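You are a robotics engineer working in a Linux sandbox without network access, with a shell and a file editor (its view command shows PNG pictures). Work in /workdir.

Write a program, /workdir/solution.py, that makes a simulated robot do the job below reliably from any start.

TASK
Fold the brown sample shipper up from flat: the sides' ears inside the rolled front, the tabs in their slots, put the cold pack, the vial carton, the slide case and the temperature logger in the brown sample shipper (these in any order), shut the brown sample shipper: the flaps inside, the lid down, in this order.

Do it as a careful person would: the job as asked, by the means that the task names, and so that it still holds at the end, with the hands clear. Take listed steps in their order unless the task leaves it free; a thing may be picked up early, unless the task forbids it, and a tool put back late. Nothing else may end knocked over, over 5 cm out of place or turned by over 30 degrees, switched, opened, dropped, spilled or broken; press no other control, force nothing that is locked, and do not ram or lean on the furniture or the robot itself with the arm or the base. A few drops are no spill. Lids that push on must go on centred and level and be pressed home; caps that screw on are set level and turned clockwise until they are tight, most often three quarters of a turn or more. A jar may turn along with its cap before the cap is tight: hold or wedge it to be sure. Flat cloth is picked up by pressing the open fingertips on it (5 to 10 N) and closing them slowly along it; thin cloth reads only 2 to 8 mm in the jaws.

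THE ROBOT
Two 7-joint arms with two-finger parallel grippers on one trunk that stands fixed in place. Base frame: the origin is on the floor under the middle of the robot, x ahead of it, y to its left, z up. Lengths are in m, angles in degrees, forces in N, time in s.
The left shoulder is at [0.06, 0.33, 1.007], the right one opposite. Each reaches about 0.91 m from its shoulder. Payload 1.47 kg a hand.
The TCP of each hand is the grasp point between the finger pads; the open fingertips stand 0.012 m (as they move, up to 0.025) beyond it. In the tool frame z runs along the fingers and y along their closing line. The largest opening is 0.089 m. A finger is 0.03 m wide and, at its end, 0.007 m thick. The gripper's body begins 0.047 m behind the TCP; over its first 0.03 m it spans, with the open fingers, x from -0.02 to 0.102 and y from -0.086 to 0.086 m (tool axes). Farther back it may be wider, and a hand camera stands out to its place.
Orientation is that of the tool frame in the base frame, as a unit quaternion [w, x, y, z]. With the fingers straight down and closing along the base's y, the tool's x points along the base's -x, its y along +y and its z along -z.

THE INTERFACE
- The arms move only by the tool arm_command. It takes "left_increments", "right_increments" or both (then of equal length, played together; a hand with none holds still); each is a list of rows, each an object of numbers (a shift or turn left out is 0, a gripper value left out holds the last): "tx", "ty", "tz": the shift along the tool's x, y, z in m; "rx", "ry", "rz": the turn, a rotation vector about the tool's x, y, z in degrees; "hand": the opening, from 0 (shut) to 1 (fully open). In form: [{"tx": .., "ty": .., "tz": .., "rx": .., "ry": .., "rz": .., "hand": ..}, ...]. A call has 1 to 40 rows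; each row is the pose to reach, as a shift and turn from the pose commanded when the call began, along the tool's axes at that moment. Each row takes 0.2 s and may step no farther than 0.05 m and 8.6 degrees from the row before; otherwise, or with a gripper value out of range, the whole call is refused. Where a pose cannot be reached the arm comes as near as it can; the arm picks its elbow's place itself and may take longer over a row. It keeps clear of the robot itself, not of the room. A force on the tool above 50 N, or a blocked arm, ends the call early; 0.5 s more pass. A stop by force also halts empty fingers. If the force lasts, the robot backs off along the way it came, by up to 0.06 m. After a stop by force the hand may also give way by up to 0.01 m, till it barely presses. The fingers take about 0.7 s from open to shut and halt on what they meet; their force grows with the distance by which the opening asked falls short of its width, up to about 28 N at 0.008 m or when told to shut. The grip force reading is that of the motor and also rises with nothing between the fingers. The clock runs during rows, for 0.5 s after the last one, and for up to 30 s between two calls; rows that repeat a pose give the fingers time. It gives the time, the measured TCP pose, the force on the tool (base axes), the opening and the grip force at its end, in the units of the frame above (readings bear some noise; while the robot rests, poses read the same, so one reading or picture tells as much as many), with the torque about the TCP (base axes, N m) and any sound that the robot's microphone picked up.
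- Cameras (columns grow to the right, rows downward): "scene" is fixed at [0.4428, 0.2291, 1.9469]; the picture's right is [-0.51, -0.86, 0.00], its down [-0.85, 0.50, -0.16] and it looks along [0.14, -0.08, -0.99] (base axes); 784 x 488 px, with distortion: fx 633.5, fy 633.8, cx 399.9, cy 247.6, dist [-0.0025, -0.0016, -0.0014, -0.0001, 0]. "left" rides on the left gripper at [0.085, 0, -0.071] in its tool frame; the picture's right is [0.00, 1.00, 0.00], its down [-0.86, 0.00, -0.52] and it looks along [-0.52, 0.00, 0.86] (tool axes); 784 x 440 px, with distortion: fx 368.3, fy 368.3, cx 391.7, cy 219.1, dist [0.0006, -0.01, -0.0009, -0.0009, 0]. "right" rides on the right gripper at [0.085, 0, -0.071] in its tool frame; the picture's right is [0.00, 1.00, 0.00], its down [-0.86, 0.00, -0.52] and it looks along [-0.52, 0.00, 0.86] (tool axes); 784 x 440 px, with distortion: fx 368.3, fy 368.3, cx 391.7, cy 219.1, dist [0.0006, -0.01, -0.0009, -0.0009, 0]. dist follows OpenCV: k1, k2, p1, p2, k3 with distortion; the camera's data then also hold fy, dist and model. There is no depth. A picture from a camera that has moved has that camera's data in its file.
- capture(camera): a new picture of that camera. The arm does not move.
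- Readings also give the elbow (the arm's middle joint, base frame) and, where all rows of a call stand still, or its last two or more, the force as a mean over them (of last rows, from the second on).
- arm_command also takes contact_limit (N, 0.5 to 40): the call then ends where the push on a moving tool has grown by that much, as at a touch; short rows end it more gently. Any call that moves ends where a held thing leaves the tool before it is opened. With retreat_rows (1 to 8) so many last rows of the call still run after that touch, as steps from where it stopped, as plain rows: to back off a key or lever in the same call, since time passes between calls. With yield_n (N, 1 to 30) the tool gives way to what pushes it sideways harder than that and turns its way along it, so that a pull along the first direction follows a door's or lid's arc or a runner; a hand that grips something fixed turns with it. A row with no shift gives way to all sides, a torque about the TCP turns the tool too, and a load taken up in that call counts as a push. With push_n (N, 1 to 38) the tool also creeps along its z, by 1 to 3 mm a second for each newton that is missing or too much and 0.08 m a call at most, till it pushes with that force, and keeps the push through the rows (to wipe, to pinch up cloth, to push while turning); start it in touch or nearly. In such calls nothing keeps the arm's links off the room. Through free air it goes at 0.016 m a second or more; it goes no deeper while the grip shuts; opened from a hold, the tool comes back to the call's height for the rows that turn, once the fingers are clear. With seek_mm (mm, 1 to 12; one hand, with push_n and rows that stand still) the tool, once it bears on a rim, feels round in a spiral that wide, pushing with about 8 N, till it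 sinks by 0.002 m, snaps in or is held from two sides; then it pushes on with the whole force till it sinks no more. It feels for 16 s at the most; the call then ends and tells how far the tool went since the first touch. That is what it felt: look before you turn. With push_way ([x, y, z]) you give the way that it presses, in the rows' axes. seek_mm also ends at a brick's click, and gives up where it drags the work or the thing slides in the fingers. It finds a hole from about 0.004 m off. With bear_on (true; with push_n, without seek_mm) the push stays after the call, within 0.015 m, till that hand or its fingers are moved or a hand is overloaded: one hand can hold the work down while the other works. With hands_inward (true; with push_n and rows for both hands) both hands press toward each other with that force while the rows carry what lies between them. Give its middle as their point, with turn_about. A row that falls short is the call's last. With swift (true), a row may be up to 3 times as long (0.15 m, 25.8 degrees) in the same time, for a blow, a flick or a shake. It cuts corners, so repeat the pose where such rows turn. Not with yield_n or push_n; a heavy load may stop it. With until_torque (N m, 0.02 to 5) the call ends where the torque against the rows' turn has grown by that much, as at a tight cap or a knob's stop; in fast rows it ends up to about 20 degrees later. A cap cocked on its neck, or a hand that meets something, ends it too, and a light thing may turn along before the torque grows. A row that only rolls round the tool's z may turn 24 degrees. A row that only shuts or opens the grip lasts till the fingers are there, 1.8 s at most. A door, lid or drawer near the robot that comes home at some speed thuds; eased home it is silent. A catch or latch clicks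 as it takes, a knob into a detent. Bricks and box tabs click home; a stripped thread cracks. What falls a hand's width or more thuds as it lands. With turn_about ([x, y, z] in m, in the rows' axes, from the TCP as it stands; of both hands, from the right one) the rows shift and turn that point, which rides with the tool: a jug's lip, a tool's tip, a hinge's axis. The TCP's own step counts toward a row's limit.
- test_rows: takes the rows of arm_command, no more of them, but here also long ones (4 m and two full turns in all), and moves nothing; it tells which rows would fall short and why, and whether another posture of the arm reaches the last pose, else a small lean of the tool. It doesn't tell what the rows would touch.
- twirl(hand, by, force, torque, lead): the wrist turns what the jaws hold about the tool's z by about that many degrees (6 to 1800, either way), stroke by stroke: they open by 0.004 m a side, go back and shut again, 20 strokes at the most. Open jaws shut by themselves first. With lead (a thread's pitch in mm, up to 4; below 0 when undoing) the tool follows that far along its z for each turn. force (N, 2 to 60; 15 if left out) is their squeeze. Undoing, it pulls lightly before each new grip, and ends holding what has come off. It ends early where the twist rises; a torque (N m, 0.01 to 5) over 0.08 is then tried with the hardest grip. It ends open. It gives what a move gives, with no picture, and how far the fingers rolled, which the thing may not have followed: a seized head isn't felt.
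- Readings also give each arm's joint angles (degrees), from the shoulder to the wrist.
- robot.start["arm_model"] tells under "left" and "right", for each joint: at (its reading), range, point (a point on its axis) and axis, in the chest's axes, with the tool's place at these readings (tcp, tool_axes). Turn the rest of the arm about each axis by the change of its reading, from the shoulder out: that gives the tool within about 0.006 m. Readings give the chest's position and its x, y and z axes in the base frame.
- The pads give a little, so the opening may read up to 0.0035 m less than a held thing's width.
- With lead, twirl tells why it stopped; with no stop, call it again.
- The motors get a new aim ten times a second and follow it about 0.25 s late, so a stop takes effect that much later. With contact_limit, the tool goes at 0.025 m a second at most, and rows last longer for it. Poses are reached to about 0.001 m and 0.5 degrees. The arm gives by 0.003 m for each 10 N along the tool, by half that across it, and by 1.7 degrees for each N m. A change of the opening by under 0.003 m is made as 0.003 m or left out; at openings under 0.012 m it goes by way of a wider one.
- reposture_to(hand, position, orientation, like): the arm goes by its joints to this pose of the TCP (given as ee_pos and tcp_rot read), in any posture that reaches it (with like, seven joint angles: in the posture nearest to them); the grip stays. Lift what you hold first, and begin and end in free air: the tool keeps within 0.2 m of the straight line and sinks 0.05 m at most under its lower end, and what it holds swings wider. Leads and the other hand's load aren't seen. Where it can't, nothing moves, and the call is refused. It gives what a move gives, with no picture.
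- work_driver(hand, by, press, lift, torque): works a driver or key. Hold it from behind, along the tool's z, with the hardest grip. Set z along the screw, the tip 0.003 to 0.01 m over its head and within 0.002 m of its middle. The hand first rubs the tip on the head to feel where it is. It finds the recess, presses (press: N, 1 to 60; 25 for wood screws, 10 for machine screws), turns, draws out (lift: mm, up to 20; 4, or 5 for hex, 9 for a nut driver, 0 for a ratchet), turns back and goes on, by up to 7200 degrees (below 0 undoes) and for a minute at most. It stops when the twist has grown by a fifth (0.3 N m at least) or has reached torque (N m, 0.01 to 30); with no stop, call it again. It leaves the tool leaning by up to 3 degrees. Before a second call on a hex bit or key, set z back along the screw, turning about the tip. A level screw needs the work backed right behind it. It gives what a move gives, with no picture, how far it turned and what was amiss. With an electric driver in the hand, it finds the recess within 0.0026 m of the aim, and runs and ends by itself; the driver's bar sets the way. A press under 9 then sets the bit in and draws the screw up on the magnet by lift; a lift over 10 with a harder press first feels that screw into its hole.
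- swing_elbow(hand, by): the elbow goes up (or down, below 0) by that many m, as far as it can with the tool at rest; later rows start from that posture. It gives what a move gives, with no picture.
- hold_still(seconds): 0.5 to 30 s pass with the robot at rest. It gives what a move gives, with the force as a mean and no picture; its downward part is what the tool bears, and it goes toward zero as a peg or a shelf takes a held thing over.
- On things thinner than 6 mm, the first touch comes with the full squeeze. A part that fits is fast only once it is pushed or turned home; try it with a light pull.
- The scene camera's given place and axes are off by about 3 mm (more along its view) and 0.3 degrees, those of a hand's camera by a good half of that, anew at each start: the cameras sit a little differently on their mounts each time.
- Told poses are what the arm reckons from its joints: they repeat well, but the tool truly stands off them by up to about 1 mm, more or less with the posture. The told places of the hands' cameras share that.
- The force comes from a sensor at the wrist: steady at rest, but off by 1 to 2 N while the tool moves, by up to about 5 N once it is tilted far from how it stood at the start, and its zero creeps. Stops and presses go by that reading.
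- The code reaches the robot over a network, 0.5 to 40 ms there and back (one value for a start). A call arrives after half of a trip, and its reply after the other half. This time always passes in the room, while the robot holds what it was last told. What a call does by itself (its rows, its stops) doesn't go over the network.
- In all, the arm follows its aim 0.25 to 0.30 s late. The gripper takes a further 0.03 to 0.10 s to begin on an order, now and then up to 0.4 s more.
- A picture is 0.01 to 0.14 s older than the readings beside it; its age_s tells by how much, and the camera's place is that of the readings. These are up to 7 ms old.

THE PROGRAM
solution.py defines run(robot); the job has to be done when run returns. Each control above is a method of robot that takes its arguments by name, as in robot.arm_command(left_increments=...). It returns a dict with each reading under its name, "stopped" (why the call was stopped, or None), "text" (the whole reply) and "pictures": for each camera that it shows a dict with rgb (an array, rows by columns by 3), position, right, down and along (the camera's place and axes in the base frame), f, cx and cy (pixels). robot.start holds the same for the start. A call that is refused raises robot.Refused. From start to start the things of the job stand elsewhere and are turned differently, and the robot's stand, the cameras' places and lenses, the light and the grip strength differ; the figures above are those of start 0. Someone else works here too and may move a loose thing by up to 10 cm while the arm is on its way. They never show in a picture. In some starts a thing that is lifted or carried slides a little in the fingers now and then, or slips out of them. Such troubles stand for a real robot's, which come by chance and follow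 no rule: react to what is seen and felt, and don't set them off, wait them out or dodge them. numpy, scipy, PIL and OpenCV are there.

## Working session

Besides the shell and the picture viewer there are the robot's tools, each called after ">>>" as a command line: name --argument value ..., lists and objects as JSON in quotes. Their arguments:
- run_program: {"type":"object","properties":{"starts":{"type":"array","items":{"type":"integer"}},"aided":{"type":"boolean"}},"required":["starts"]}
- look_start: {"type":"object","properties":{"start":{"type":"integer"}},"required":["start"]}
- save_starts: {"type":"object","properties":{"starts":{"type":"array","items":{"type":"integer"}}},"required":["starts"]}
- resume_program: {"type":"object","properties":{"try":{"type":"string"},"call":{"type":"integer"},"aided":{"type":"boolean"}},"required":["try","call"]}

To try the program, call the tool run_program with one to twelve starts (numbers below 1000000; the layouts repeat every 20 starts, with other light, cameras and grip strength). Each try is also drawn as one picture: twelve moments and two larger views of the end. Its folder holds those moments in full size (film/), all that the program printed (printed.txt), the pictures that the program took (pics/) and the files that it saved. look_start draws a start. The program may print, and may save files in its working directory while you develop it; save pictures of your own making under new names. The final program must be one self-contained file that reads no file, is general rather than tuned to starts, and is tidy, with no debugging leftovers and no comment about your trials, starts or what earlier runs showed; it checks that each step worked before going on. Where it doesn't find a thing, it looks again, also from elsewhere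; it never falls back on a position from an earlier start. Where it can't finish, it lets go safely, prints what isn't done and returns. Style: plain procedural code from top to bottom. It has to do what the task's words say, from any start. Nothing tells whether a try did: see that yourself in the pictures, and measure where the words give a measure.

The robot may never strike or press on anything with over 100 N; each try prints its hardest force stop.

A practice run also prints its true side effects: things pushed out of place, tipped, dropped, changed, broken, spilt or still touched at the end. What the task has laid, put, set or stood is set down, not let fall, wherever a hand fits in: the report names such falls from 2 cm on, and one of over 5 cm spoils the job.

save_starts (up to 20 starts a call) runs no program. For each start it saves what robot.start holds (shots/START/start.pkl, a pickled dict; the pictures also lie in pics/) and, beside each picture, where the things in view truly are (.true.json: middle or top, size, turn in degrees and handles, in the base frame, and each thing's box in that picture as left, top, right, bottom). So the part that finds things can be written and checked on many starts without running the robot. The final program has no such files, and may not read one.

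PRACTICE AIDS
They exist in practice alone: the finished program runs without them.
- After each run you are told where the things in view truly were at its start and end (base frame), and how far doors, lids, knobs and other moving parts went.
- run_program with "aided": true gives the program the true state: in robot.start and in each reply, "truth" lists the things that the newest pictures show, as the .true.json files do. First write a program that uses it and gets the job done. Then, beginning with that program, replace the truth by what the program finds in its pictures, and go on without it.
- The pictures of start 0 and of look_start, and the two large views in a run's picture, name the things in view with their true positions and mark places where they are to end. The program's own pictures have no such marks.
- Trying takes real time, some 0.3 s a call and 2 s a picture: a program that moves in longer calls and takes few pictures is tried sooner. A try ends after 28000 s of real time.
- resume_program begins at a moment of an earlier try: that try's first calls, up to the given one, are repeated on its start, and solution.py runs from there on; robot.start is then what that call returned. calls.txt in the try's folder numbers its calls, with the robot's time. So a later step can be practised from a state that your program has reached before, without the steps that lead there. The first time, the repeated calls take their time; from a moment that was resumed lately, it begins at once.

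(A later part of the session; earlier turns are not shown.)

```bash
cd /workdir && cat core.py main.py dbg.py build.py
```

```text
import re
from itertools import product

import cv2
import numpy as np
from scipy.optimize import least_squares
from scipy.spatial import ConvexHull
from scipy.spatial.transform import Rotation

X, Y, Z = U, V, W = np.eye(3)
DOWN = np.diag([-1.0, 1.0, -1.0])
SHOULDER = {'left': np.array([60.0, 330.0, 1007.0]), 'right': np.array([60.0, -330.0, 1007.0])}
OTHER = {'left': 'right', 'right': 'left'}
REACH, FULL_REACH = 610.0, 638.0
POSTURE = [40, -45, -21, 122, -15, 99, -143]
OPEN = 89.0
TABLE = 850.0
CAMERAS = ('scene', 'left', 'right')
ITEMS = {
    'cold pack': {'size': (75, 45, 17), 'spot': (-27, 38)},
    'vial carton': {'size': (52, 36, 22), 'spot': (32, 50)},
    'slide case': {'size': (82, 30, 17), 'spot': (32, -23)},
    'temperature logger': {'size': (60, 32, 16), 'spot': (-30, -35)},
}
WALLS = (76.5, 89.0)
S = {}


class Trouble(Exception):
    """A step did not work."""


class OutOfReach(Trouble):
    """An arm fell short of a pose."""


def sind(a):
    return np.sin(np.radians(a))


def cosd(a):
    return np.cos(np.radians(a))


def vec(*a):
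    return np.array(a, float)


def unit(a):
    return np.asarray(a, float) / np.linalg.norm(a)


def rot(axis, degrees):
    return Rotation.from_rotvec(unit(axis) * np.radians(degrees)).as_matrix()


def axes(z, x):
    z = unit(z)
    x = unit(np.asarray(x, float) - z * (z @ x))
    return np.column_stack([x, np.cross(z, x), z])


def tip_z(gap):
    """How far the fingertips stand beyond the TCP at this opening."""
    return np.sqrt(55.0 ** 2 - (gap / 2 - 9) ** 2) - 29.6


TIP = vec(0, 0, tip_z(0))
NOSE = vec(-15, 0, tip_z(0))


def measured(hand):
    w, x, y, z = S['reading'][hand + '_tcp_rot']
    return np.array(S['reading'][hand + '_ee_pos']) * 1000, Rotation.from_quat([x, y, z, w]).as_matrix()


def force(hand):
    """Force on the tool in the shipper's axes."""
    return S['turn'].T @ S['reading'][hand + '_ft_force']


def opening(hand):
    return S['reading'][hand + '_grip_width'] * 1000


def lean_and_yaw(hand, R):
    """Splits an orientation into its lean and a yaw within the range of this arm's wrist."""
    z = R[:, 2]
    axis = np.cross(-Z, z)
    size = np.linalg.norm(axis)
    lean = axis / size * np.arctan2(size, -z[2]) if size > 1e-9 else np.zeros(3)
    x = Rotation.from_rotvec(-lean).apply(R[:, 0])
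    yaw = np.degrees(np.arctan2(-x[1], -x[0]))
    return lean, (yaw + 45) % 360 - 45 if hand == 'left' else 45 - (45 - yaw) % 360


def between(hand, a, b, t):
    (lean_a, yaw_a), (lean_b, yaw_b) = lean_and_yaw(hand, a[1]), lean_and_yaw(hand, b[1])
    lean = Rotation.from_rotvec(lean_a + (lean_b - lean_a) * t).as_matrix()
    return a[0] + (b[0] - a[0]) * t, lean @ rot(Z, yaw_a + (yaw_b - yaw_a) * t) @ DOWN


def rows_needed(hand, a, b, step, turn):
    way = [between(hand, a, b, t)[1] for t in np.linspace(0, 1, 9)]
    angle = 8 * max(np.degrees(Rotation.from_matrix(p.T @ q).magnitude()) for p, q in zip(way, way[1:]))
    return max(np.linalg.norm(b[0] - a[0]) / step, angle / turn)


def increment(hand, p, R):
    p0, R0 = S['aim'][hand]
    numbers = np.r_[R0.T @ (p - p0) / 1000, Rotation.from_matrix(R0.T @ R).as_rotvec(degrees=True)]
    return dict(zip(('tx', 'ty', 'tz', 'rx', 'ry', 'rz'), numbers.tolist()))


def can_reach(hand, way):
    return 'fall short' not in S['robot'].test_rows(**{hand + '_increments': [increment(hand, p, R) for p, R, _ in way]})['text']


def move(ways, step=40.0, turn=8.0, carrying=False, **options):
    """Takes each hand through its poses (position, orientation, opening or None); true if it ended at a touch."""
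    ways = {hand: way if isinstance(way, list) else [way] for hand, way in ways.items()}
    rows, legs, last = {hand: [] for hand in ways}, [], dict(S['aim'])
    for i in range(max(len(way) for way in ways.values())):
        goal = {hand: way[min(i, len(way) - 1)] for hand, way in ways.items()}
        n = int(np.ceil(max(1, max(rows_needed(hand, last[hand], goal[hand], step, turn) for hand in ways) - 1e-6)))
        legs += [i] * n
        for hand in ways:
            rows[hand] += [between(hand, last[hand], goal[hand], j / n) + (goal[hand][2],) for j in range(1, n + 1)]
            last[hand] = goal[hand]
    for first in range(0, len(legs), 40):
        call = {}
        for hand in ways:
            part = rows[hand][first:first + 40]
            call[hand + '_increments'] = [increment(hand, p, R) | ({} if gap is None else {'hand': min(gap / OPEN, 1.0)}) for p, R, gap in part]
            S['aim'][hand] = part[-1][:2]
        reply = S['reading'] = S['robot'].arm_command(**call, **options)
        heard(reply, ways, options)  #DBG
        stopped = reply['stopped'] or ''
        S['clicks'] += str(reply.get('heard', '')).count('click')
        still = {hand: [S['aim'][hand] + (None,)] for hand in OTHER if hand not in ways}
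        short = [hand for hand in ways if any(hand + ' hand out of reach' in key for key in reply)]
        for hand in OTHER if stopped else short:
            S['aim'][hand] = measured(hand)
        if 'left the tool' in stopped and not carrying:
            row = re.search(r'row (\d+)', stopped)
            leg = legs[min(first + int(row.group(1)) - 1, len(legs) - 1) if row else first]
            return move({hand: way[min(leg, len(way) - 1):] for hand, way in (ways | still).items()}, step, turn, **options)
        if stopped and 'contact_limit' in options and 'left the tool' not in stopped:
            return True
        if stopped:
            raise Trouble(stopped)
        if short:
            raise OutOfReach('the %s hand cannot reach' % short[0])
    return False


def wait(seconds):
    S['reading'] = S['robot'].hold_still(seconds=seconds)
    note(S['reading'])  #DBG


def to_base(point):
    return S['origin'] + S['turn'] @ np.asarray(point, float)


def to_box(point):
    return S['turn'].T @ (np.asarray(point, float) - S['origin'])


def pose(point, R, local=TIP, gap=None):
    """The pose that puts a point of the tool at a point of the shipper's frame; R is in the shipper's axes."""
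    R = S['turn'] @ R
    return to_base(point) - R @ np.asarray(local, float), R, gap


def where(hand, local):
    p, R = measured(hand)
    return to_box(p + R @ local)


def shifted(hand, by, gap=None):
    p, R = S['aim'][hand]
    return p + S['turn'] @ np.asarray(by, float), R, gap


def toward_shoulder(hand, point):
    return unit((to_box(SHOULDER[hand]) - point) * vec(1, 1, 0))


def stretch(hand, p, R):
    """How far the wrist is from the shoulder in this pose."""
    d = p - 247 * R[:, 2] - SHOULDER[hand]
    along = d @ R[:, 2]
    return np.hypot(along, np.sqrt(d @ d - along ** 2) - 76)


def lean_for_reach(hand, points, R, way):
    """The least lean of the hand's top along way that brings the wrist within reach at all these points."""
    for angle in range(0, 41, 2):
        if all(stretch(hand, *pose(point, rot(np.cross(W, way), angle) @ R)[:2]) < REACH for point in points):
            break
    return rot(np.cross(W, way), angle)


def in_reach(hand, goal, limit=REACH):
    """A pose in free air, drawn toward the shoulder as far as the arm needs."""
    p, R, gap = goal
    while stretch(hand, p, R) > limit:
        p = p + 5 * unit((SHOULDER[hand] - p) * vec(1, 1, 0))
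    return p, R, gap


def air(hand, *goals):
    """Takes the shut hand through points over the shipper, fingers down; each goal also names the camera's side."""
    move({hand: [in_reach(hand, pose(point, axes(-W, camera), gap=0)) for point, camera in goals]})


def rest_pose(hand):
    """Up and back, from where the hand's camera overlooks the table."""
    side = 1 if hand == 'left' else -1
    return vec(330, 330 * side, 1130), rot(Z, 15 * side) @ DOWN, OPEN


def reposture(hand):
    """Brings an arm to rest by its joints, in the posture that their ranges are reckoned from."""
    p, R, _ = rest_pose(hand)
    turn = np.roll(Rotation.from_matrix(R).as_quat(), 1)
    S['reading'] = S['robot'].reposture_to(hand=hand, position=(p / 1000).tolist(), orientation=turn.tolist(), like=POSTURE)
    S['aim'] = {hand: measured(hand) for hand in OTHER}
    log('   unwound', hand, S['reading'][hand + '_joint angles'], S['reading']['stopped'])  #DBG


def unwind():
    for hand in OTHER:
        if np.abs(np.subtract(S['reading'][hand + '_joint angles'], POSTURE)).max() > 12:
            reposture(hand)


def park(hand):
    p, R = S['aim'][hand]
    if np.linalg.norm(p - rest_pose(hand)[0]) > 5:
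        move({hand: in_reach(hand, (vec(p[0], p[1], max(p[2], 1000)), R, None))})
        try:
            move({hand: rest_pose(hand)})
        except OutOfReach:
            reposture(hand)


def rest():
    park('right')
    park('left')
    unwind()


def clear_hands():
    """Sets down or lets go of what the fingers hold and takes both hands away."""
    for hand in ('right', 'left'):
        try:
            p, R = measured(hand)
            if S['reading'][hand + '_gripper_force'] > 5 and opening(hand) > 1:
                if hand == S['carrier']:
                    move({hand: (vec(p[0], p[1], TABLE + 20), R, None)}, contact_limit=3)
                p, R = measured(hand)
                move({hand: (p, R, opening(hand) + 12)})
            if p[2] < 1020:
                move({hand: in_reach(hand, (p - 70 * R[:, 2], R, None), FULL_REACH)}, step=15)
            park(hand)
        except (Trouble, S['robot'].Refused) as trouble:
            print('The %s hand did not get clear: %s.' % (hand, trouble))
    S['carrier'] = None


def succeeds(step):
    """Does a step and looks at the outcome; after trouble it looks anew and tries again."""
    before = dict(S['folds'])
    for attempt in range(12 if step is load_items else 4):
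        try:
            if attempt and step is not find_shipper:
                rest()
                look()
            step()
            rest()
            if shipper_found():
                return True
            S['folds'] = {name: tuple({*angles, *before.get(name, (0,))}) for name, angles in S['folds'].items()}
            print('Trouble: the shipper does not look as it should.')
        except (Trouble, S['robot'].Refused) as trouble:
            print('Trouble: %s.' % trouble)
            log('TROUBLE', trouble, [(k, S['reading'][k]) for k in S['reading'] if 'joint a' in k or 'ee_pos' in k]); st('end')  #DBG
            clear_hands()
    return False


def run(robot):
    S.clear()
    S.update(robot=robot, reading=robot.start, clicks=0, carrier=None, folds={}, loaded=[], askew={}, table={}, mount={camera: np.zeros(6) for camera in CAMERAS})
    S['aim'] = {hand: measured(hand) for hand in OTHER}
    steps = [
        ('find the blank', find_shipper),
        ('raise the far side', raise_far_side),
        ('raise the near side and bend the back ears in', raise_near_side),
        ('bend the front ears in and crease the front', curl_front),
        ('roll the front and seat its tabs', lock_front),
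        ('put the items in', load_items),
        ('make room for the lid', slide_for_creases),
        ('crease the near wing', crease_near_wing),
        ('crease the far wing', crease_far_wing),
        ('crease the flap', crease_flap),
        ('make room for the hands', slide_for_shutting),
        ('tuck the flaps in and shut the lid', shut_lid),
    ]
    first = begin(robot)  #DBG
    for number, (what, step) in enumerate(steps):
        if number < first: continue  #DBG
        mark(number, what)  #DBG
        if not succeeds(step):
            print('Not done: %s.' % '; '.join(what for what, _ in steps[number:]))
            return
    wait(10); look(); st('end')  #DBG
    print('The shipper is folded, loaded and shut.')
import json, pickle, time
np.set_printoptions(precision=1, suppress=True, linewidth=200)
SHORT = {'left side':'LS','right side':'RS','left front ear':'LFe','right front ear':'RFe','left back ear':'LBe','right back ear':'RBe','front wall':'FW','wall top':'WT','inner wall':'IW','back wall':'BW','lid':'LID','left lid wing':'LW','right lid wing':'RW','lid flap':'FL'}
TR = {}
RESUME = None
def log(*a):
    with open('log.txt', 'a') as f: print(*a, file=f)
def note(r):
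    t = r.get('truth')
    if t:
        for th in (t['things'] if isinstance(t, dict) else t): TR[th['name']] = dict(th, t=S['reading']['t'])
def heard(r, ways, options):
    known = ('stops so far', 'stopped', 'text', 't', 'pictures', 'truth', 'chest position', 'chest axes')
    extra = {k: r[k] for k in r if k not in known and not k.startswith(('left_', 'right_')) and 'joints allow' not in k}
    if extra and not all(k.startswith('stopped in row') for k in extra): log('   EXTRA', r['t'], extra)
    if r['stopped'] and ('contact_limit' not in options or 'left the' in r['stopped']): log('   STOP', r['stopped'][:90])
    note(r)
    with open('log.jsonl', 'a') as f:
        f.write(json.dumps({k: r[k] for k in r if k.startswith(('left_', 'right_')) or k == 't'} | {'aim_' + h: [S['aim'][h][0].tolist(), S['aim'][h][1].tolist()] for h in OTHER}) + '\n')
def st(*tag):
    if 'turn' not in S: return
    now = S['reading']['t']
    a = {n[21:]: t for n, t in TR.items() if 'shipper' in n and 'now' in t}
    t = TR.get('brown sample shipper')
    d = (np.round(to_box(np.array(t['centre']) * 1000)), round(t['yaw'] - S['place'][2], 1), t['tilt']) if t else ()
    old = S.setdefault('shown', {})
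    new = {k: round(a[k]['now']) for k in SHORT if k in a and (abs(a[k]['now'] - old.get(k, 0)) > 1.5 or tag == ('end',))}
    old.update(new)
    short = lambda v: '(' + ' '.join('%.0f' % x for x in v) + ')'
    log('%5.1f' % now, *tag, 'L' + short(force('left')), 'R' + short(force('right')), ' '.join('%s=%d%s' % (SHORT[k], new[k], '' if a[k]['t'] >= now - 0.01 else '?') for k in new), *(('|', short(d[0][:2]), d[1], d[2] or '') if d and (np.abs(d[0][:2]).max() > 2.5 or abs(d[1]) > 1.2 or d[2]) else ()))
def seen(tag, support):
    t = TR.get('brown sample shipper')
    log('   %s' % tag, S['place'], 'err', (S['place'] - (t['centre'][0] * 1000, t['centre'][1] * 1000, t['yaw'])) if t else '', 'n', support, [len(e[1]) for e in S['edges']], 'stray', S['strays'], 'call', S['robot'].calls)
def seen_item(name, place, score, support):
    t = TR.get(name); d = ''
    if t: d = place - (t['centre'][0] * 1000, t['centre'][1] * 1000, t['yaw']); d[2] = (d[2] + 90) % 180 - 90; d = (d, t['centre'][2], t['tilt'])
    log('   item', name, in_shipper_frame(place)[0][:2], 'err', d, round(score, 2), support, 'call', S['robot'].calls)
class Counted:
    def __init__(self, robot): self.robot, self.calls, self.start, self.Refused = robot, 0, robot.start, robot.Refused
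    def __getattr__(self, name):
        def call(**k):
            self.calls += 1
            r = getattr(self.robot, name)(**k)
            if name == 'capture': note(r)
            return r
        return call
def mark(number, what):
    log('=====', number, what, S['reading']['t'], 'call', S['robot'].calls)
    with open('state%d.txt' % number, 'w') as f: f.write(repr(pickle.dumps({k: S[k] for k in ('folds', 'loaded', 'table', 'mount', 'place', 'home') if k in S} | {'calls': S['robot'].calls})))
def begin(robot):
    S['robot'] = Counted(robot); note(robot.start)
    if not RESUME: return 0
    S.update(pickle.loads(RESUME[1])); S['robot'].calls = S.pop('calls'); set_place(S['place']); look()
    return RESUME[0]
def surveyed(name, middle, frame):
    t = TR.get(name)
    log('   survey', name, to_box(middle), 'up', np.round(S['turn'].T @ frame[:, 2] * np.sign(frame[2, 2]), 2).tolist(), 'tilt %.0f' % np.degrees(np.arccos(abs(frame[2, 2]))), 'true tilt', t['tilt'], 'err', middle - np.array(t['centre']) * 1000, S['costs'], 'call', S['robot'].calls)
import sys, re
src = ''.join(open(f).read() for f in ['core.py', 'see.py', 'fold.py', 'load.py', 'lid.py', 'main.py'])
if sys.argv[1:] == ['final']:
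    src = ''.join(l for l in src.splitlines(True) if '#DBG' not in l)
else:
    src += open('dbg.py').read()
    if len(sys.argv) > 2 and sys.argv[1] != 'extra':
        src += '\nRESUME = (%s, %s)\n' % (sys.argv[2], open('runs/%s/state%s.txt' % (sys.argv[1], sys.argv[2])).read())
    if sys.argv[1:2] == ['extra']: src += ''.join(open(f).read() for f in sys.argv[2:])
open('solution.py', 'w').write(src)
```

```bash
cd /workdir && cat see.py && tail -c 1500 solution.py | head -c 600; grep -n "RESUME = (" solution.py | cut -c1-80
```

```text
def both_sides(*points):
    return list(points) + [(-u, v) for u, v in points]


def blank_panels():
    """Each panel of the blank: its parent, a point on its crease, the way it points when flat, and its outline."""
    panels = {
        'base': (None, (0, 0), U, both_sides((76.5, -91.5), (76.5, 91.5))),
        'front': ('base', (0, -91.5), -V, both_sides((77.5, -91.5), (77.5, -136.5))),
        'roof': ('front', (0, -136.5), -V, both_sides((73, -136.5), (73, -143.3))),
        'inner': ('roof', (0, -143.3), -V, both_sides((73, -143.3), (71, -185.5))),
        'back': ('base', (0, 91.5), V, both_sides((76, 91.5), (76, 136.5))),
        'lid': ('back', (0, 136.5), V, both_sides((71.5, 136.5), (71.5, 309.5))),
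        'flap': ('lid', (0, 309.5), V, both_sides((66, 309.5), (55, 345.5))),
    }
    for su, side in ((-1, 'near'), (1, 'far')):
        for name, parent, hinge, out, outline in (
            ('side', 'base', (76.5, 0), su * U, [(76.5, -88.3), (121, -88.3), (121, 88.3), (76.5, 88.3)]),
            ('front ear', side + ' side', (0, -88.3), -V, [(79, -88.3), (119.5, -88.3), (119.5, -127), (109, -146), (79, -146)]),
            ('back ear', side + ' side', (0, 88.3), V, [(79, 88.3), (119.5, 88.3), (119.5, 121.5), (109, 140.5), (79, 140.5)]),
            ('tab', 'inner', (0, -185.5), -V, [(24, -185.5), (59, -185.5), (59, -188), (24, -188)]),
            ('wing', 'lid', (71.5, 0), su * U, [(71.5, 140.5), (85, 146), (97.5, 161), (108.5, 182), (108.5, 288), (71.5, 302)]),
        ):
            panels[side + ' ' + name] = (parent, (su * hinge[0], hinge[1]), out, [(su * u, v) for u, v in outline])
    return panels


PANELS = blank_panels()
STRAY = 2500
LEAST_MATCH = {'shipper': 0.6} | {name: 0.25 for name in ITEMS}
BEARINGS = np.array([(cosd(a), sind(a)) for a in range(0, 360, 15)]).T
TINT = {'shipper': vec(0.12, 0.14), 'cold pack': vec(-0.52, -0.5), 'vial carton': vec(0.08, 0.64), 'slide case': vec(-0.65, 0.23), 'temperature logger': vec(0.46, 0.44)}


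def solids(thing):
    """A thing as convex sets of corners, each marked as firm or as the room that a loose panel may take."""
    if thing in ITEMS:
        return [(np.array([(x, y, z) for x in (-0.5, 0.5) for y in (-0.5, 0.5) for z in (0, 1)]) * ITEMS[thing]['size'], True)]
    found = []
    for name, panel in PANELS.items():
        corners, firm = np.array([(u, v, w) for u, v in panel[3] for w in (0, 3)], float), True
        while name:
            angles, (name, hinge, out, _) = S['folds'].get(name, (0,)), PANELS[name]
            corners = np.vstack([(corners - (*hinge, 1.5)) @ rot(np.cross(out, W), a).T + (*hinge, 1.5) for a in angles])
            firm = firm and len(angles) == 1
        found.append((corners, firm))
    return found


def placed(points, place):
    """Points of a thing in the base frame; a place is x, y and yaw on the table."""
    return points @ rot(Z, place[2]).T + (place[0], place[1], TABLE)


def take_picture(camera):
    picture = S['robot'].capture(camera=camera)['pictures'][camera]
    return prepared(picture, camera)  #DBG
def prepared(picture, camera):  #DBG
    logs = np.log(cv2.GaussianBlur(picture['rgb'].astype(np.float32), (0, 0), 0.8) + 12)
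    return picture | {'name': camera, 'chroma': logs[..., :2] - logs[..., 1:]}


def in_camera(picture, points):
    """Points of the base frame in a camera's axes, corrected for how the camera sits on its mount."""
    mount, frame = S['mount'][picture['name']], np.column_stack([picture[key] for key in ('right', 'down', 'along')])
    return ((points - np.array(picture['position']) * 1000) @ frame + mount[:3]) @ Rotation.from_rotvec(mount[3:], degrees=True).as_matrix()


def rays(local):
    return local[..., :2] / np.maximum(local[..., 2:], 1)


def chroma_at(picture, ray):
    """The picture's chroma along a grid of rays; not a number outside the picture."""
    x, y = np.moveaxis(np.clip(ray, -2, 2), -1, 0)
    (k1, k2, p1, p2, k3), r = picture.get('dist', np.zeros(5)), x * x + y * y
    gain = 1 + r * (k1 + r * (k2 + r * k3))
    column = picture['f'] * (x * gain + 2 * p1 * x * y + p2 * (r + 2 * x * x)) + picture['cx'] - 0.5
    row = picture.get('fy', picture['f']) * (y * gain + 2 * p2 * x * y + p1 * (r + 2 * y * y)) + picture['cy'] - 0.5
    return cv2.remap(picture['chroma'], column.astype(np.float32), row.astype(np.float32), cv2.INTER_LINEAR, borderValue=(np.nan, np.nan))


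def chroma_of(picture, points):
    return chroma_at(picture, rays(in_camera(picture, points)))


def likeness(picture, chroma, thing):
    """How far each chroma has gone from the table's toward the thing's (1), and whether it passes for the thing's."""
    tint, rest = TINT[thing], np.nan_to_num(chroma - S['table'][picture['name']], nan=0)
    along, across = rest @ tint / (tint @ tint), rest @ (tint[1], -tint[0]) / (tint @ tint)
    return along, (along > 0.5) & (along < 2.5) & (np.abs(across) < (0.8 if thing == 'shipper' else 0.45) * along)


def grid(x, y, z):
    return np.stack(np.broadcast_arrays(np.asarray(x, float)[:, None], y, z), -1)


def search(picture, thing, x, y, yaws):
    """The place on this grid of the table where the thing's outline best frames its colour, and how well (0 to 1)."""
    cell, height = x[1] - x[0], ITEMS[thing]['size'][2] if thing in ITEMS else 3
    top, foot = (likeness(picture, chroma_of(picture, grid(x, y, TABLE + z)), thing)[1].astype(np.float32) for z in (height, 0))
    shape = solids(thing)
    half = int(max(np.linalg.norm(corners[:, :2], axis=1).max() for corners, _ in shape) / cell) + 8
    best = (-1, None)
    for yaw in yaws:
        mask = np.zeros((2 * half + 1,) * 2, np.uint8)
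        for corners, _ in shape:
            cv2.fillConvexPoly(mask, cv2.convexHull(np.round((corners @ rot(Z, yaw).T)[:, 1::-1] / cell + half).astype(np.int32)), 1)
        inside, outside = (cv2.distanceTransform(side, cv2.DIST_L2, 3) for side in (mask, 1 - mask))
        rim, around = (inside > 0) & (inside < (3.5 if thing in ITEMS else 8)), (outside > 1) & (outside < 7)
        score = cv2.filter2D(top, -1, rim / rim.sum(), borderType=0) - cv2.filter2D(top * foot, -1, around / around.sum(), borderType=0)
        i, j = np.unravel_index(score.argmax(), score.shape)
        best = max(best, (score[i, j], vec(x[i], y[j], yaw)), key=lambda entry: entry[0])
    return best[1], best[0]


def silhouette(picture, thing, place, reach):
    """Points on the firm part of a thing's outline in a picture, their outward normals, and the hulls of its solids."""
    points, normals, hulls = [np.zeros((0, 3))], [np.zeros((0, 2))], []
    for corners, firm in solids(thing):
        local = in_camera(picture, placed(corners, place))
        hull = ConvexHull(rays(local))
        hulls.append(hull.equations)
        for ends, equation in zip(hull.simplices, hull.equations):
            n = int(np.linalg.norm(corners[ends[0]] - corners[ends[1]]) / 4)
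            if firm and n > 2 and local[ends, 2].min() > 1:
                points.append(np.linspace(*corners[ends], n + 2)[1:-1])
                normals.append(np.tile(equation[:2], (n, 1)))
    points, normals = np.vstack(points), np.vstack(normals)
    local = in_camera(picture, placed(points, place))
    probes = rays(local)[:, None] + normals[:, None] * np.linspace(1, reach + 3, 4)[:, None] / local[:, None, 2:]
    free = ~covered(probes, hulls).any(1) & (local[:, 2] > 80)
    return points[free], normals[free], hulls


def covered(ray, hulls, margin=0):
    return np.any([(ray @ hull[:, :2].T + hull[:, 2] < margin).all(-1) for hull in hulls], 0)


def find_edges(picture, thing, place, reach):
    """Outline points for which the picture shows an edge within reach, their normals and the edge's ray along them."""
    points, normals, _ = silhouette(picture, thing, place, reach)
    if not len(points):
        return picture, points, normals, np.zeros(0)
    local = in_camera(picture, placed(points, place))
    pitch = np.maximum(0.5 / picture['f'], 0.4 / local[:, 2])
    offsets = np.arange(-int(reach / 0.4) - 4, int(reach / 0.4) + 5) * pitch[:, None]
    chroma = chroma_at(picture, rays(local)[:, None] + normals[:, None] * offsets[..., None])
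    along, alike = likeness(picture, chroma, thing)
    along = np.clip(along, -0.3, 1.6)
    step = sum(along[:, 4 - k:-4 - k] - np.roll(along, -k, 1)[:, 4:-4] for k in (1, 2, 3))
    step *= alike[:, :-8] & (along[:, 8:] < 0.5) & np.isfinite(chroma[:, 8:, 0]) & (np.abs(offsets[:, 4:-4]) * local[:, 2:] < reach)
    weight = np.maximum(step - 0.8 * step.max(1, keepdims=True), 0) * (np.abs(np.arange(step.shape[1]) - step.argmax(1)[:, None]) < 4)
    good = step.max(1) > 1
    edge = (rays(local) * normals).sum(1) + (weight * offsets[:, 4:-4]).sum(1) / np.maximum(weight.sum(1), 1e-9)
    return picture, points[good], normals[good], edge[good]


def misfit(edges, place):
    """How far, in mm, the found edges lie from the outline at this place."""
    apart = []
    for picture, points, normals, edge in edges:
        local = in_camera(picture, placed(points, place))
        apart.append(((rays(local) * normals).sum(1) - edge) * local[:, 2])
    return np.concatenate(apart)


def fit(pictures, thing, guess, cameras=()):
    """Fits a thing's place to the edges in these pictures, and with it the mounts of the named cameras.

    Also gives how many edge points agree along the thing's width and along its length."""
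    spread = np.concatenate([(30, 30, 10)] + [np.repeat((3, 0.3) if name == 'scene' else (1.2, 0.17), 3) for name in cameras])
    prior = np.r_[guess, np.zeros(6 * len(cameras))]

    def errors(values):
        S['mount'].update(zip(cameras, values[3:].reshape(-1, 6)))
        apart = misfit(edges, values[:3])
        return np.r_[np.sign(apart) * np.sqrt(np.log1p((apart * 8 / reach) ** 2)), (values - prior) / spread * 2]

    values = prior
    for reach in (16, 12, 8, 5):
        edges = [find_edges(picture, thing, values[:3], reach) for picture in pictures]
        values = least_squares(errors, values, x_scale=spread, max_nfev=25).x
        S['mount'].update(zip(cameras, values[3:].reshape(-1, 6)))
    agree = np.abs(misfit(edges, values[:3])) < 1.5
    moved = [np.abs(misfit(edges, values[:3] + shift) - misfit(edges, values[:3])) > 0.6 for shift in rot(Z, values[2]).T[:2]]
    S['edges'] = edges  #DBG
    return values[:3], min((agree & sensed).sum() for sensed in moved)


def free_pose(pictures, name, near):
    """An item's middle and axes, however it lies, from how far its colour reaches to all sides in these pictures."""
    corners, span, views = solids(name)[0][0] - (0, 0, ITEMS[name]['size'][2] / 2), np.arange(-85, 85, 0.5), []
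    for picture in pictures:
        local = in_camera(picture, near)
        ray = rays(local) + grid(span, span, 0)[..., :2] / local[2]
        coloured = likeness(picture, chroma_at(picture, ray), name)[1].astype(np.uint8)
        ray = ray[cv2.morphologyEx(coloured, cv2.MORPH_OPEN, np.ones((6, 6))) > 0]
        if len(ray) > 800:
            views.append((picture, (ray @ BEARINGS).max(0), local[2]))
    if len(views) < 3:
        raise Trouble('the %s is not under the hand' % name)

    def errors(values):
        points = values[:3] + Rotation.from_rotvec(values[3:], degrees=True).apply(corners)
        return np.concatenate([((rays(in_camera(picture, points)) @ BEARINGS).max(0) - seen) * depth for picture, seen, depth in views])

    turns = [Rotation.from_euler('xyz', (*tilt, yaw), degrees=True) for tilt in ((0, 0), (90, 0), (0, 50), (0, -50)) for yaw in (0, 45, 90, 135)]
    rough = [least_squares(errors, np.r_[near, turn.as_rotvec(degrees=True)], loss='soft_l1', max_nfev=15) for turn in turns]
    fine = [least_squares(errors, result.x, loss='cauchy', max_nfev=30) for result in sorted(rough, key=lambda result: result.cost)[:5]]
    values = min(fine, key=lambda result: result.cost).x
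    S['costs'] = [round(r.cost) for r in fine], len(views)  #DBG
    return values[:3], Rotation.from_rotvec(values[3:], degrees=True).as_matrix()


def stray_card(pictures, place):
    """The largest area, in square mm, that a picture shows as card near the shipper but outside its outline."""
    areas, points = [], placed(grid(np.arange(-170, 170, 2), np.arange(-230, 390, 2), 0), place)
    for picture in pictures:
        local = in_camera(picture, points)
        card = likeness(picture, chroma_at(picture, rays(local)), 'shipper')[1] & (local[..., 2] > 80)
        card[card] = ~covered(rays(local[card]), silhouette(picture, 'shipper', place, 0)[2], 3 / local[card][:, 2:])
        areas.append(4 * int(cv2.morphologyEx(card.astype(np.uint8), cv2.MORPH_OPEN, np.ones((3, 3))).sum()))
    S['strays'] = areas  #DBG
    return max(areas)


def best_match(pictures, thing):
    if thing in ITEMS:
        area = np.arange(200, 900, 1.5), np.arange(-450, 400, 1.5), range(0, 180, 6)
    else:
        area = np.arange(0, 1000, 3), np.arange(-500, 800, 3), range(-45, 46, 3)
    return max((search(picture, thing, *area) for picture in pictures), key=lambda match: match[1])


def look_for(thing, pictures):
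    """A thing's rough place in these pictures, or failing that in new ones from other places."""
    for hand, x, y in (('right', 480, -130), ('left', 480, 170), ('right', 380, -250), (None, 0, 0)):
        place, score = best_match(pictures, thing)
        log('search', thing, place, round(score, 2))  #DBG
        if score > LEAST_MATCH[thing]:
            return place
        if hand is None:
            raise Trouble('the %s is not to be seen' % thing)
        move({hand: (vec(x, y, 1130), rest_pose(hand)[1], OPEN)})
        pictures = [take_picture(hand)]
        park(hand)


def set_place(place):
    S['place'], S['origin'], S['turn'] = place, vec(place[0], place[1], TABLE), rot(Z, place[2])


def find_shipper():
    """Finds the flat blank, and learns from it each camera's colour cast and how it sits on its mount."""
    unwind()
    rest()
    pictures = [take_picture(camera) for camera in CAMERAS]
    for picture in pictures:
        S['table'][picture['name']] = np.nanmedian(chroma_of(picture, grid(np.arange(500, 800, 5), np.arange(-400, 600, 5), TABLE)), (0, 1))
    set_place(look_for('shipper', pictures))
    over_lid = in_reach('left', pose((20, 90, 200), rot(V, -20) @ axes(-W, U), gap=OPEN))
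    over_front = in_reach('right', (to_base((0, -190, 240)) - (60, 60, 0), rest_pose('right')[1], OPEN))
    move({'left': over_lid, 'right': over_front})
    pictures += [take_picture(hand) for hand in OTHER]
    park('left')
    move({'right': in_reach('right', pose((0, -140, 130), axes(-W, U), gap=OPEN))})
    pictures.append(take_picture('right'))
    middle = placed(grid(np.arange(-55, 56, 5), np.arange(-170, 320, 5), 3), S['place'])
    for camera in CAMERAS:
        chroma = np.vstack([chroma_of(picture, middle) for picture in pictures if picture['name'] == camera])
        card = likeness({'name': camera}, chroma, 'shipper')[1]
        if card.sum() > 100:
            S['table'][camera] = np.median(chroma[card], 0) - TINT['shipper']
    place, support = fit(pictures, 'shipper', S['place'], CAMERAS)
    if support < 100 or stray_card(pictures, place) > STRAY:
        S['mount'] = {camera: np.zeros(6) for camera in CAMERAS}
        raise Trouble('the pictures of the blank do not agree')
    set_place(place)
    S['home'] = place
    seen('found', support)  #DBG


def shipper_found():
    """Measures where the shipper is now; false if a panel sticks out where it should not."""
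    pictures = S['pictures'] = [take_picture(camera) for camera in CAMERAS]
    for lost in (False, True):
        guess = best_match(pictures, 'shipper')[0] if lost else S['place']
        place, support = fit(pictures, 'shipper', guess)
        place = place if support >= 20 else guess
        if stray_card(pictures, place) < STRAY and (support >= 20 or not lost):
            set_place(place)
            seen('look', support)  #DBG
            return True
        log('look failed', place, support, S['strays'])  #DBG
    return False


def look():
    if not shipper_found():
        raise Trouble('the shipper does not look as it should')
\x00\x85\x94h\x19\x87\x94R\x94(K\x01K\x06\x85\x94h!\x89C0\xff\xa9\xd7\xc9\xc9l\xed?/9\x91mo\t\xcf\xbf\xa5\xf7\xcc\xd4\xf4\x10\xe1?\xb2#E\xf0\x08\x96\x9e\xbf4\xeav}\xe7[\x90?\xe9GN}>&\xd3\xbf\x94t\x94bu\x8c\x05place\x94h\x14h\x17K\x00\x85\x94h\x19\x87\x94R\x94(K\x01K\x03\x85\x94h!\x89C\x18p\xcdt\x92\xb8z}@y!\\\xef\xb9hg@\xa0\xb4\x9fL\x97(-\xc0\x94t\x94b\x8c\x04home\x94h\x14h\x17K\x00\x85\x94h\x19\x87\x94R\x94(K\x01K\x03\x85\x94h!\x89C\x18\xa4\xd7T\xe1\xd8\x96}@\x97\x02w\x11Yjg@\xfd\x06\xa8\xe1`\x13+\xc0\x94t\x94b\x8c\x05calls\x94K\xeeu.')
SEED=1

RNG = np.random.default_rng(int(abs(SEED)))
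real1419:RESUME = (5, b'\x80\x04\x956\x03\x00\x00\x00\x00\x00\x00}\x94(\x8c\x05folds
```

>>> resume_program --try "053_start75" --call 238 --aided true

```text
start 75: the program ran to its end; ended at 1012 s after 436 calls; force stops 0; side effects: hand pipette was pushed out of place; pipette stand was pushed out of place; cold pack was let fall 5 cm into its place; vial carton was let fall 4 cm into its place; temperature logger was let fall 5 cm into its place; picture: runs/054_start75/film.png
truly, at the start (base frame, m): brown sample shipper middle [0.475, 0.188, 0.851], turned -14.0 degrees; cold pack middle [0.364, -0.063, 0.858], turned -102.0 degrees; brown sample shipper inside top [0.475, 0.189, 0.853], turned -14.0 degrees; vial carton middle [0.443, -0.079, 0.861], turned -119.0 degrees; slide case middle [0.522, -0.084, 0.858], turned -82.0 degrees; temperature logger middle [0.593, -0.077, 0.858], turned -76.0 degrees; brown sample shipper left side middle [0.379, 0.211, 0.851], turned to 0.0 degrees (shut 90.0, open 0.0); brown sample shipper left front ear middle [0.351, 0.098, 0.851], turned to -0.0 degrees (shut 90.0, open 0.0); brown sample shipper front wall middle [0.447, 0.077, 0.851], turned to -0.0 degrees (shut 90.0, open 0.0); brown sample shipper wall top middle [0.441, 0.051, 0.851], turned to 0.0 degrees (shut 90.0, open 0.0); brown sample shipper left back ear middle [0.406, 0.322, 0.851], turned to 0.0 degrees (shut 90.0, open 0.0); brown sample shipper inner wall middle [0.435, 0.027, 0.851], turned to 0.0 degrees (shut 90.0, open 0.0); brown sample shipper back wall middle [0.502, 0.298, 0.851], turned to -0.0 degrees (shut 90.0, open 0.0); thumb nut middle [0.401, -0.403, 0.876], turned -90.0 degrees; brown sample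 shipper right side middle [0.571, 0.164, 0.851], turned to 0.0 degrees (shut 90.0, open 0.0); brown sample shipper right front ear middle [0.543, 0.05, 0.851], turned to -0.0 degrees (shut 90.0, open 0.0)
truly, at the end (base frame, m): brown sample shipper middle [0.476, 0.193, 0.851], turned -15.0 degrees; cold pack middle [0.46, 0.238, 0.861], turned -105.0 degrees; brown sample shipper inside top [0.476, 0.195, 0.853], turned -15.0 degrees; vial carton middle [0.478, 0.078, 0.876], turned 94.0 degrees; slide case middle [0.498, 0.162, 0.861], turned -105.0 degrees; temperature logger middle [0.439, 0.166, 0.861], turned -105.0 degrees; thumb nut middle [0.401, -0.403, 0.876], turned -90.0 degrees; brown sample shipper left back ear middle [0.449, 0.291, 0.874], turned to 91.5 degrees (shut 90.0, open 0.0); brown sample shipper left side middle [0.402, 0.213, 0.874], turned to 89.7 degrees (shut 90.0, open 0.0); purple vial middle [0.401, -0.445, 0.876], turned -90.0 degrees; red vial middle [0.443, -0.445, 0.876], turned -90.0 degrees; thumb nut middle [0.485, -0.403, 0.876], turned -90.0 degrees; brown sample shipper left lid wing middle [0.448, 0.435, 0.852], turned to 0.0 degrees (shut 90.0, open 0.0); thermometer middle [0.569, -0.403, 0.904], turned -90.0 degrees; yellow vial middle [0.485, -0.445, 0.876], turned -90.0 degrees; blue vial middle [0.443, -0.487, 0.876], turned -90.0 degrees
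truly, parts that move: brown sample shipper left side turns from 90 (shut) to 0 (open) degrees: 0 at the start, 0 to 138.7 on the way, 89.7 at the end; brown sample shipper left front ear turns from 90 (shut) to 0 (open) degrees: -0 at the start, -8.8 to 162.6 on the way, 89.6 at the end; brown sample shipper front wall turns from 90 (shut) to 0 (open) degrees: -0 at the start, -0.2 to 90.8 on the way, 89.4 at the end; brown sample shipper wall top turns from 90 (shut) to 0 (open) degrees: 0 at the start, -0.1 to 94 on the way, 91.5 at the end; brown sample shipper left back ear turns from 90 (shut) to 0 (open) degrees: 0 at the start, -8.8 to 164 on the way, 91.5 at the end; brown sample shipper inner wall turns from 90 (shut) to 0 (open) degrees: 0 at the start, 0 to 139.8 on the way, 87.5 at the end; brown sample shipper back wall turns from 90 (shut) to 0 (open) degrees: -0 at the start, -1 to 0.3 on the way, 0 at the end; brown sample shipper right side turns from 90 (shut) to 0 (open) degrees: 0 at the start, 0 to 135.4 on the way, 89.7 at the end
Trouble: emulated.
Trouble: the vial carton is not in the fingers.
Trouble: emulated.
Trouble: the fingers met something on the way to the cold pack.
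Trouble: emulated.
Trouble: emulated.
Trouble: emulated.
Trouble: emulated.
Trouble: emulated.
Trouble: emulated.
Trouble: emulated.
Trouble: the fingers met something on the way to the vial carton.
Not done: put the items in; make room for the lid; crease the near wing; crease the far wing; crease the flap; make room for the hands; tuck the flaps in and shut the lid.
```

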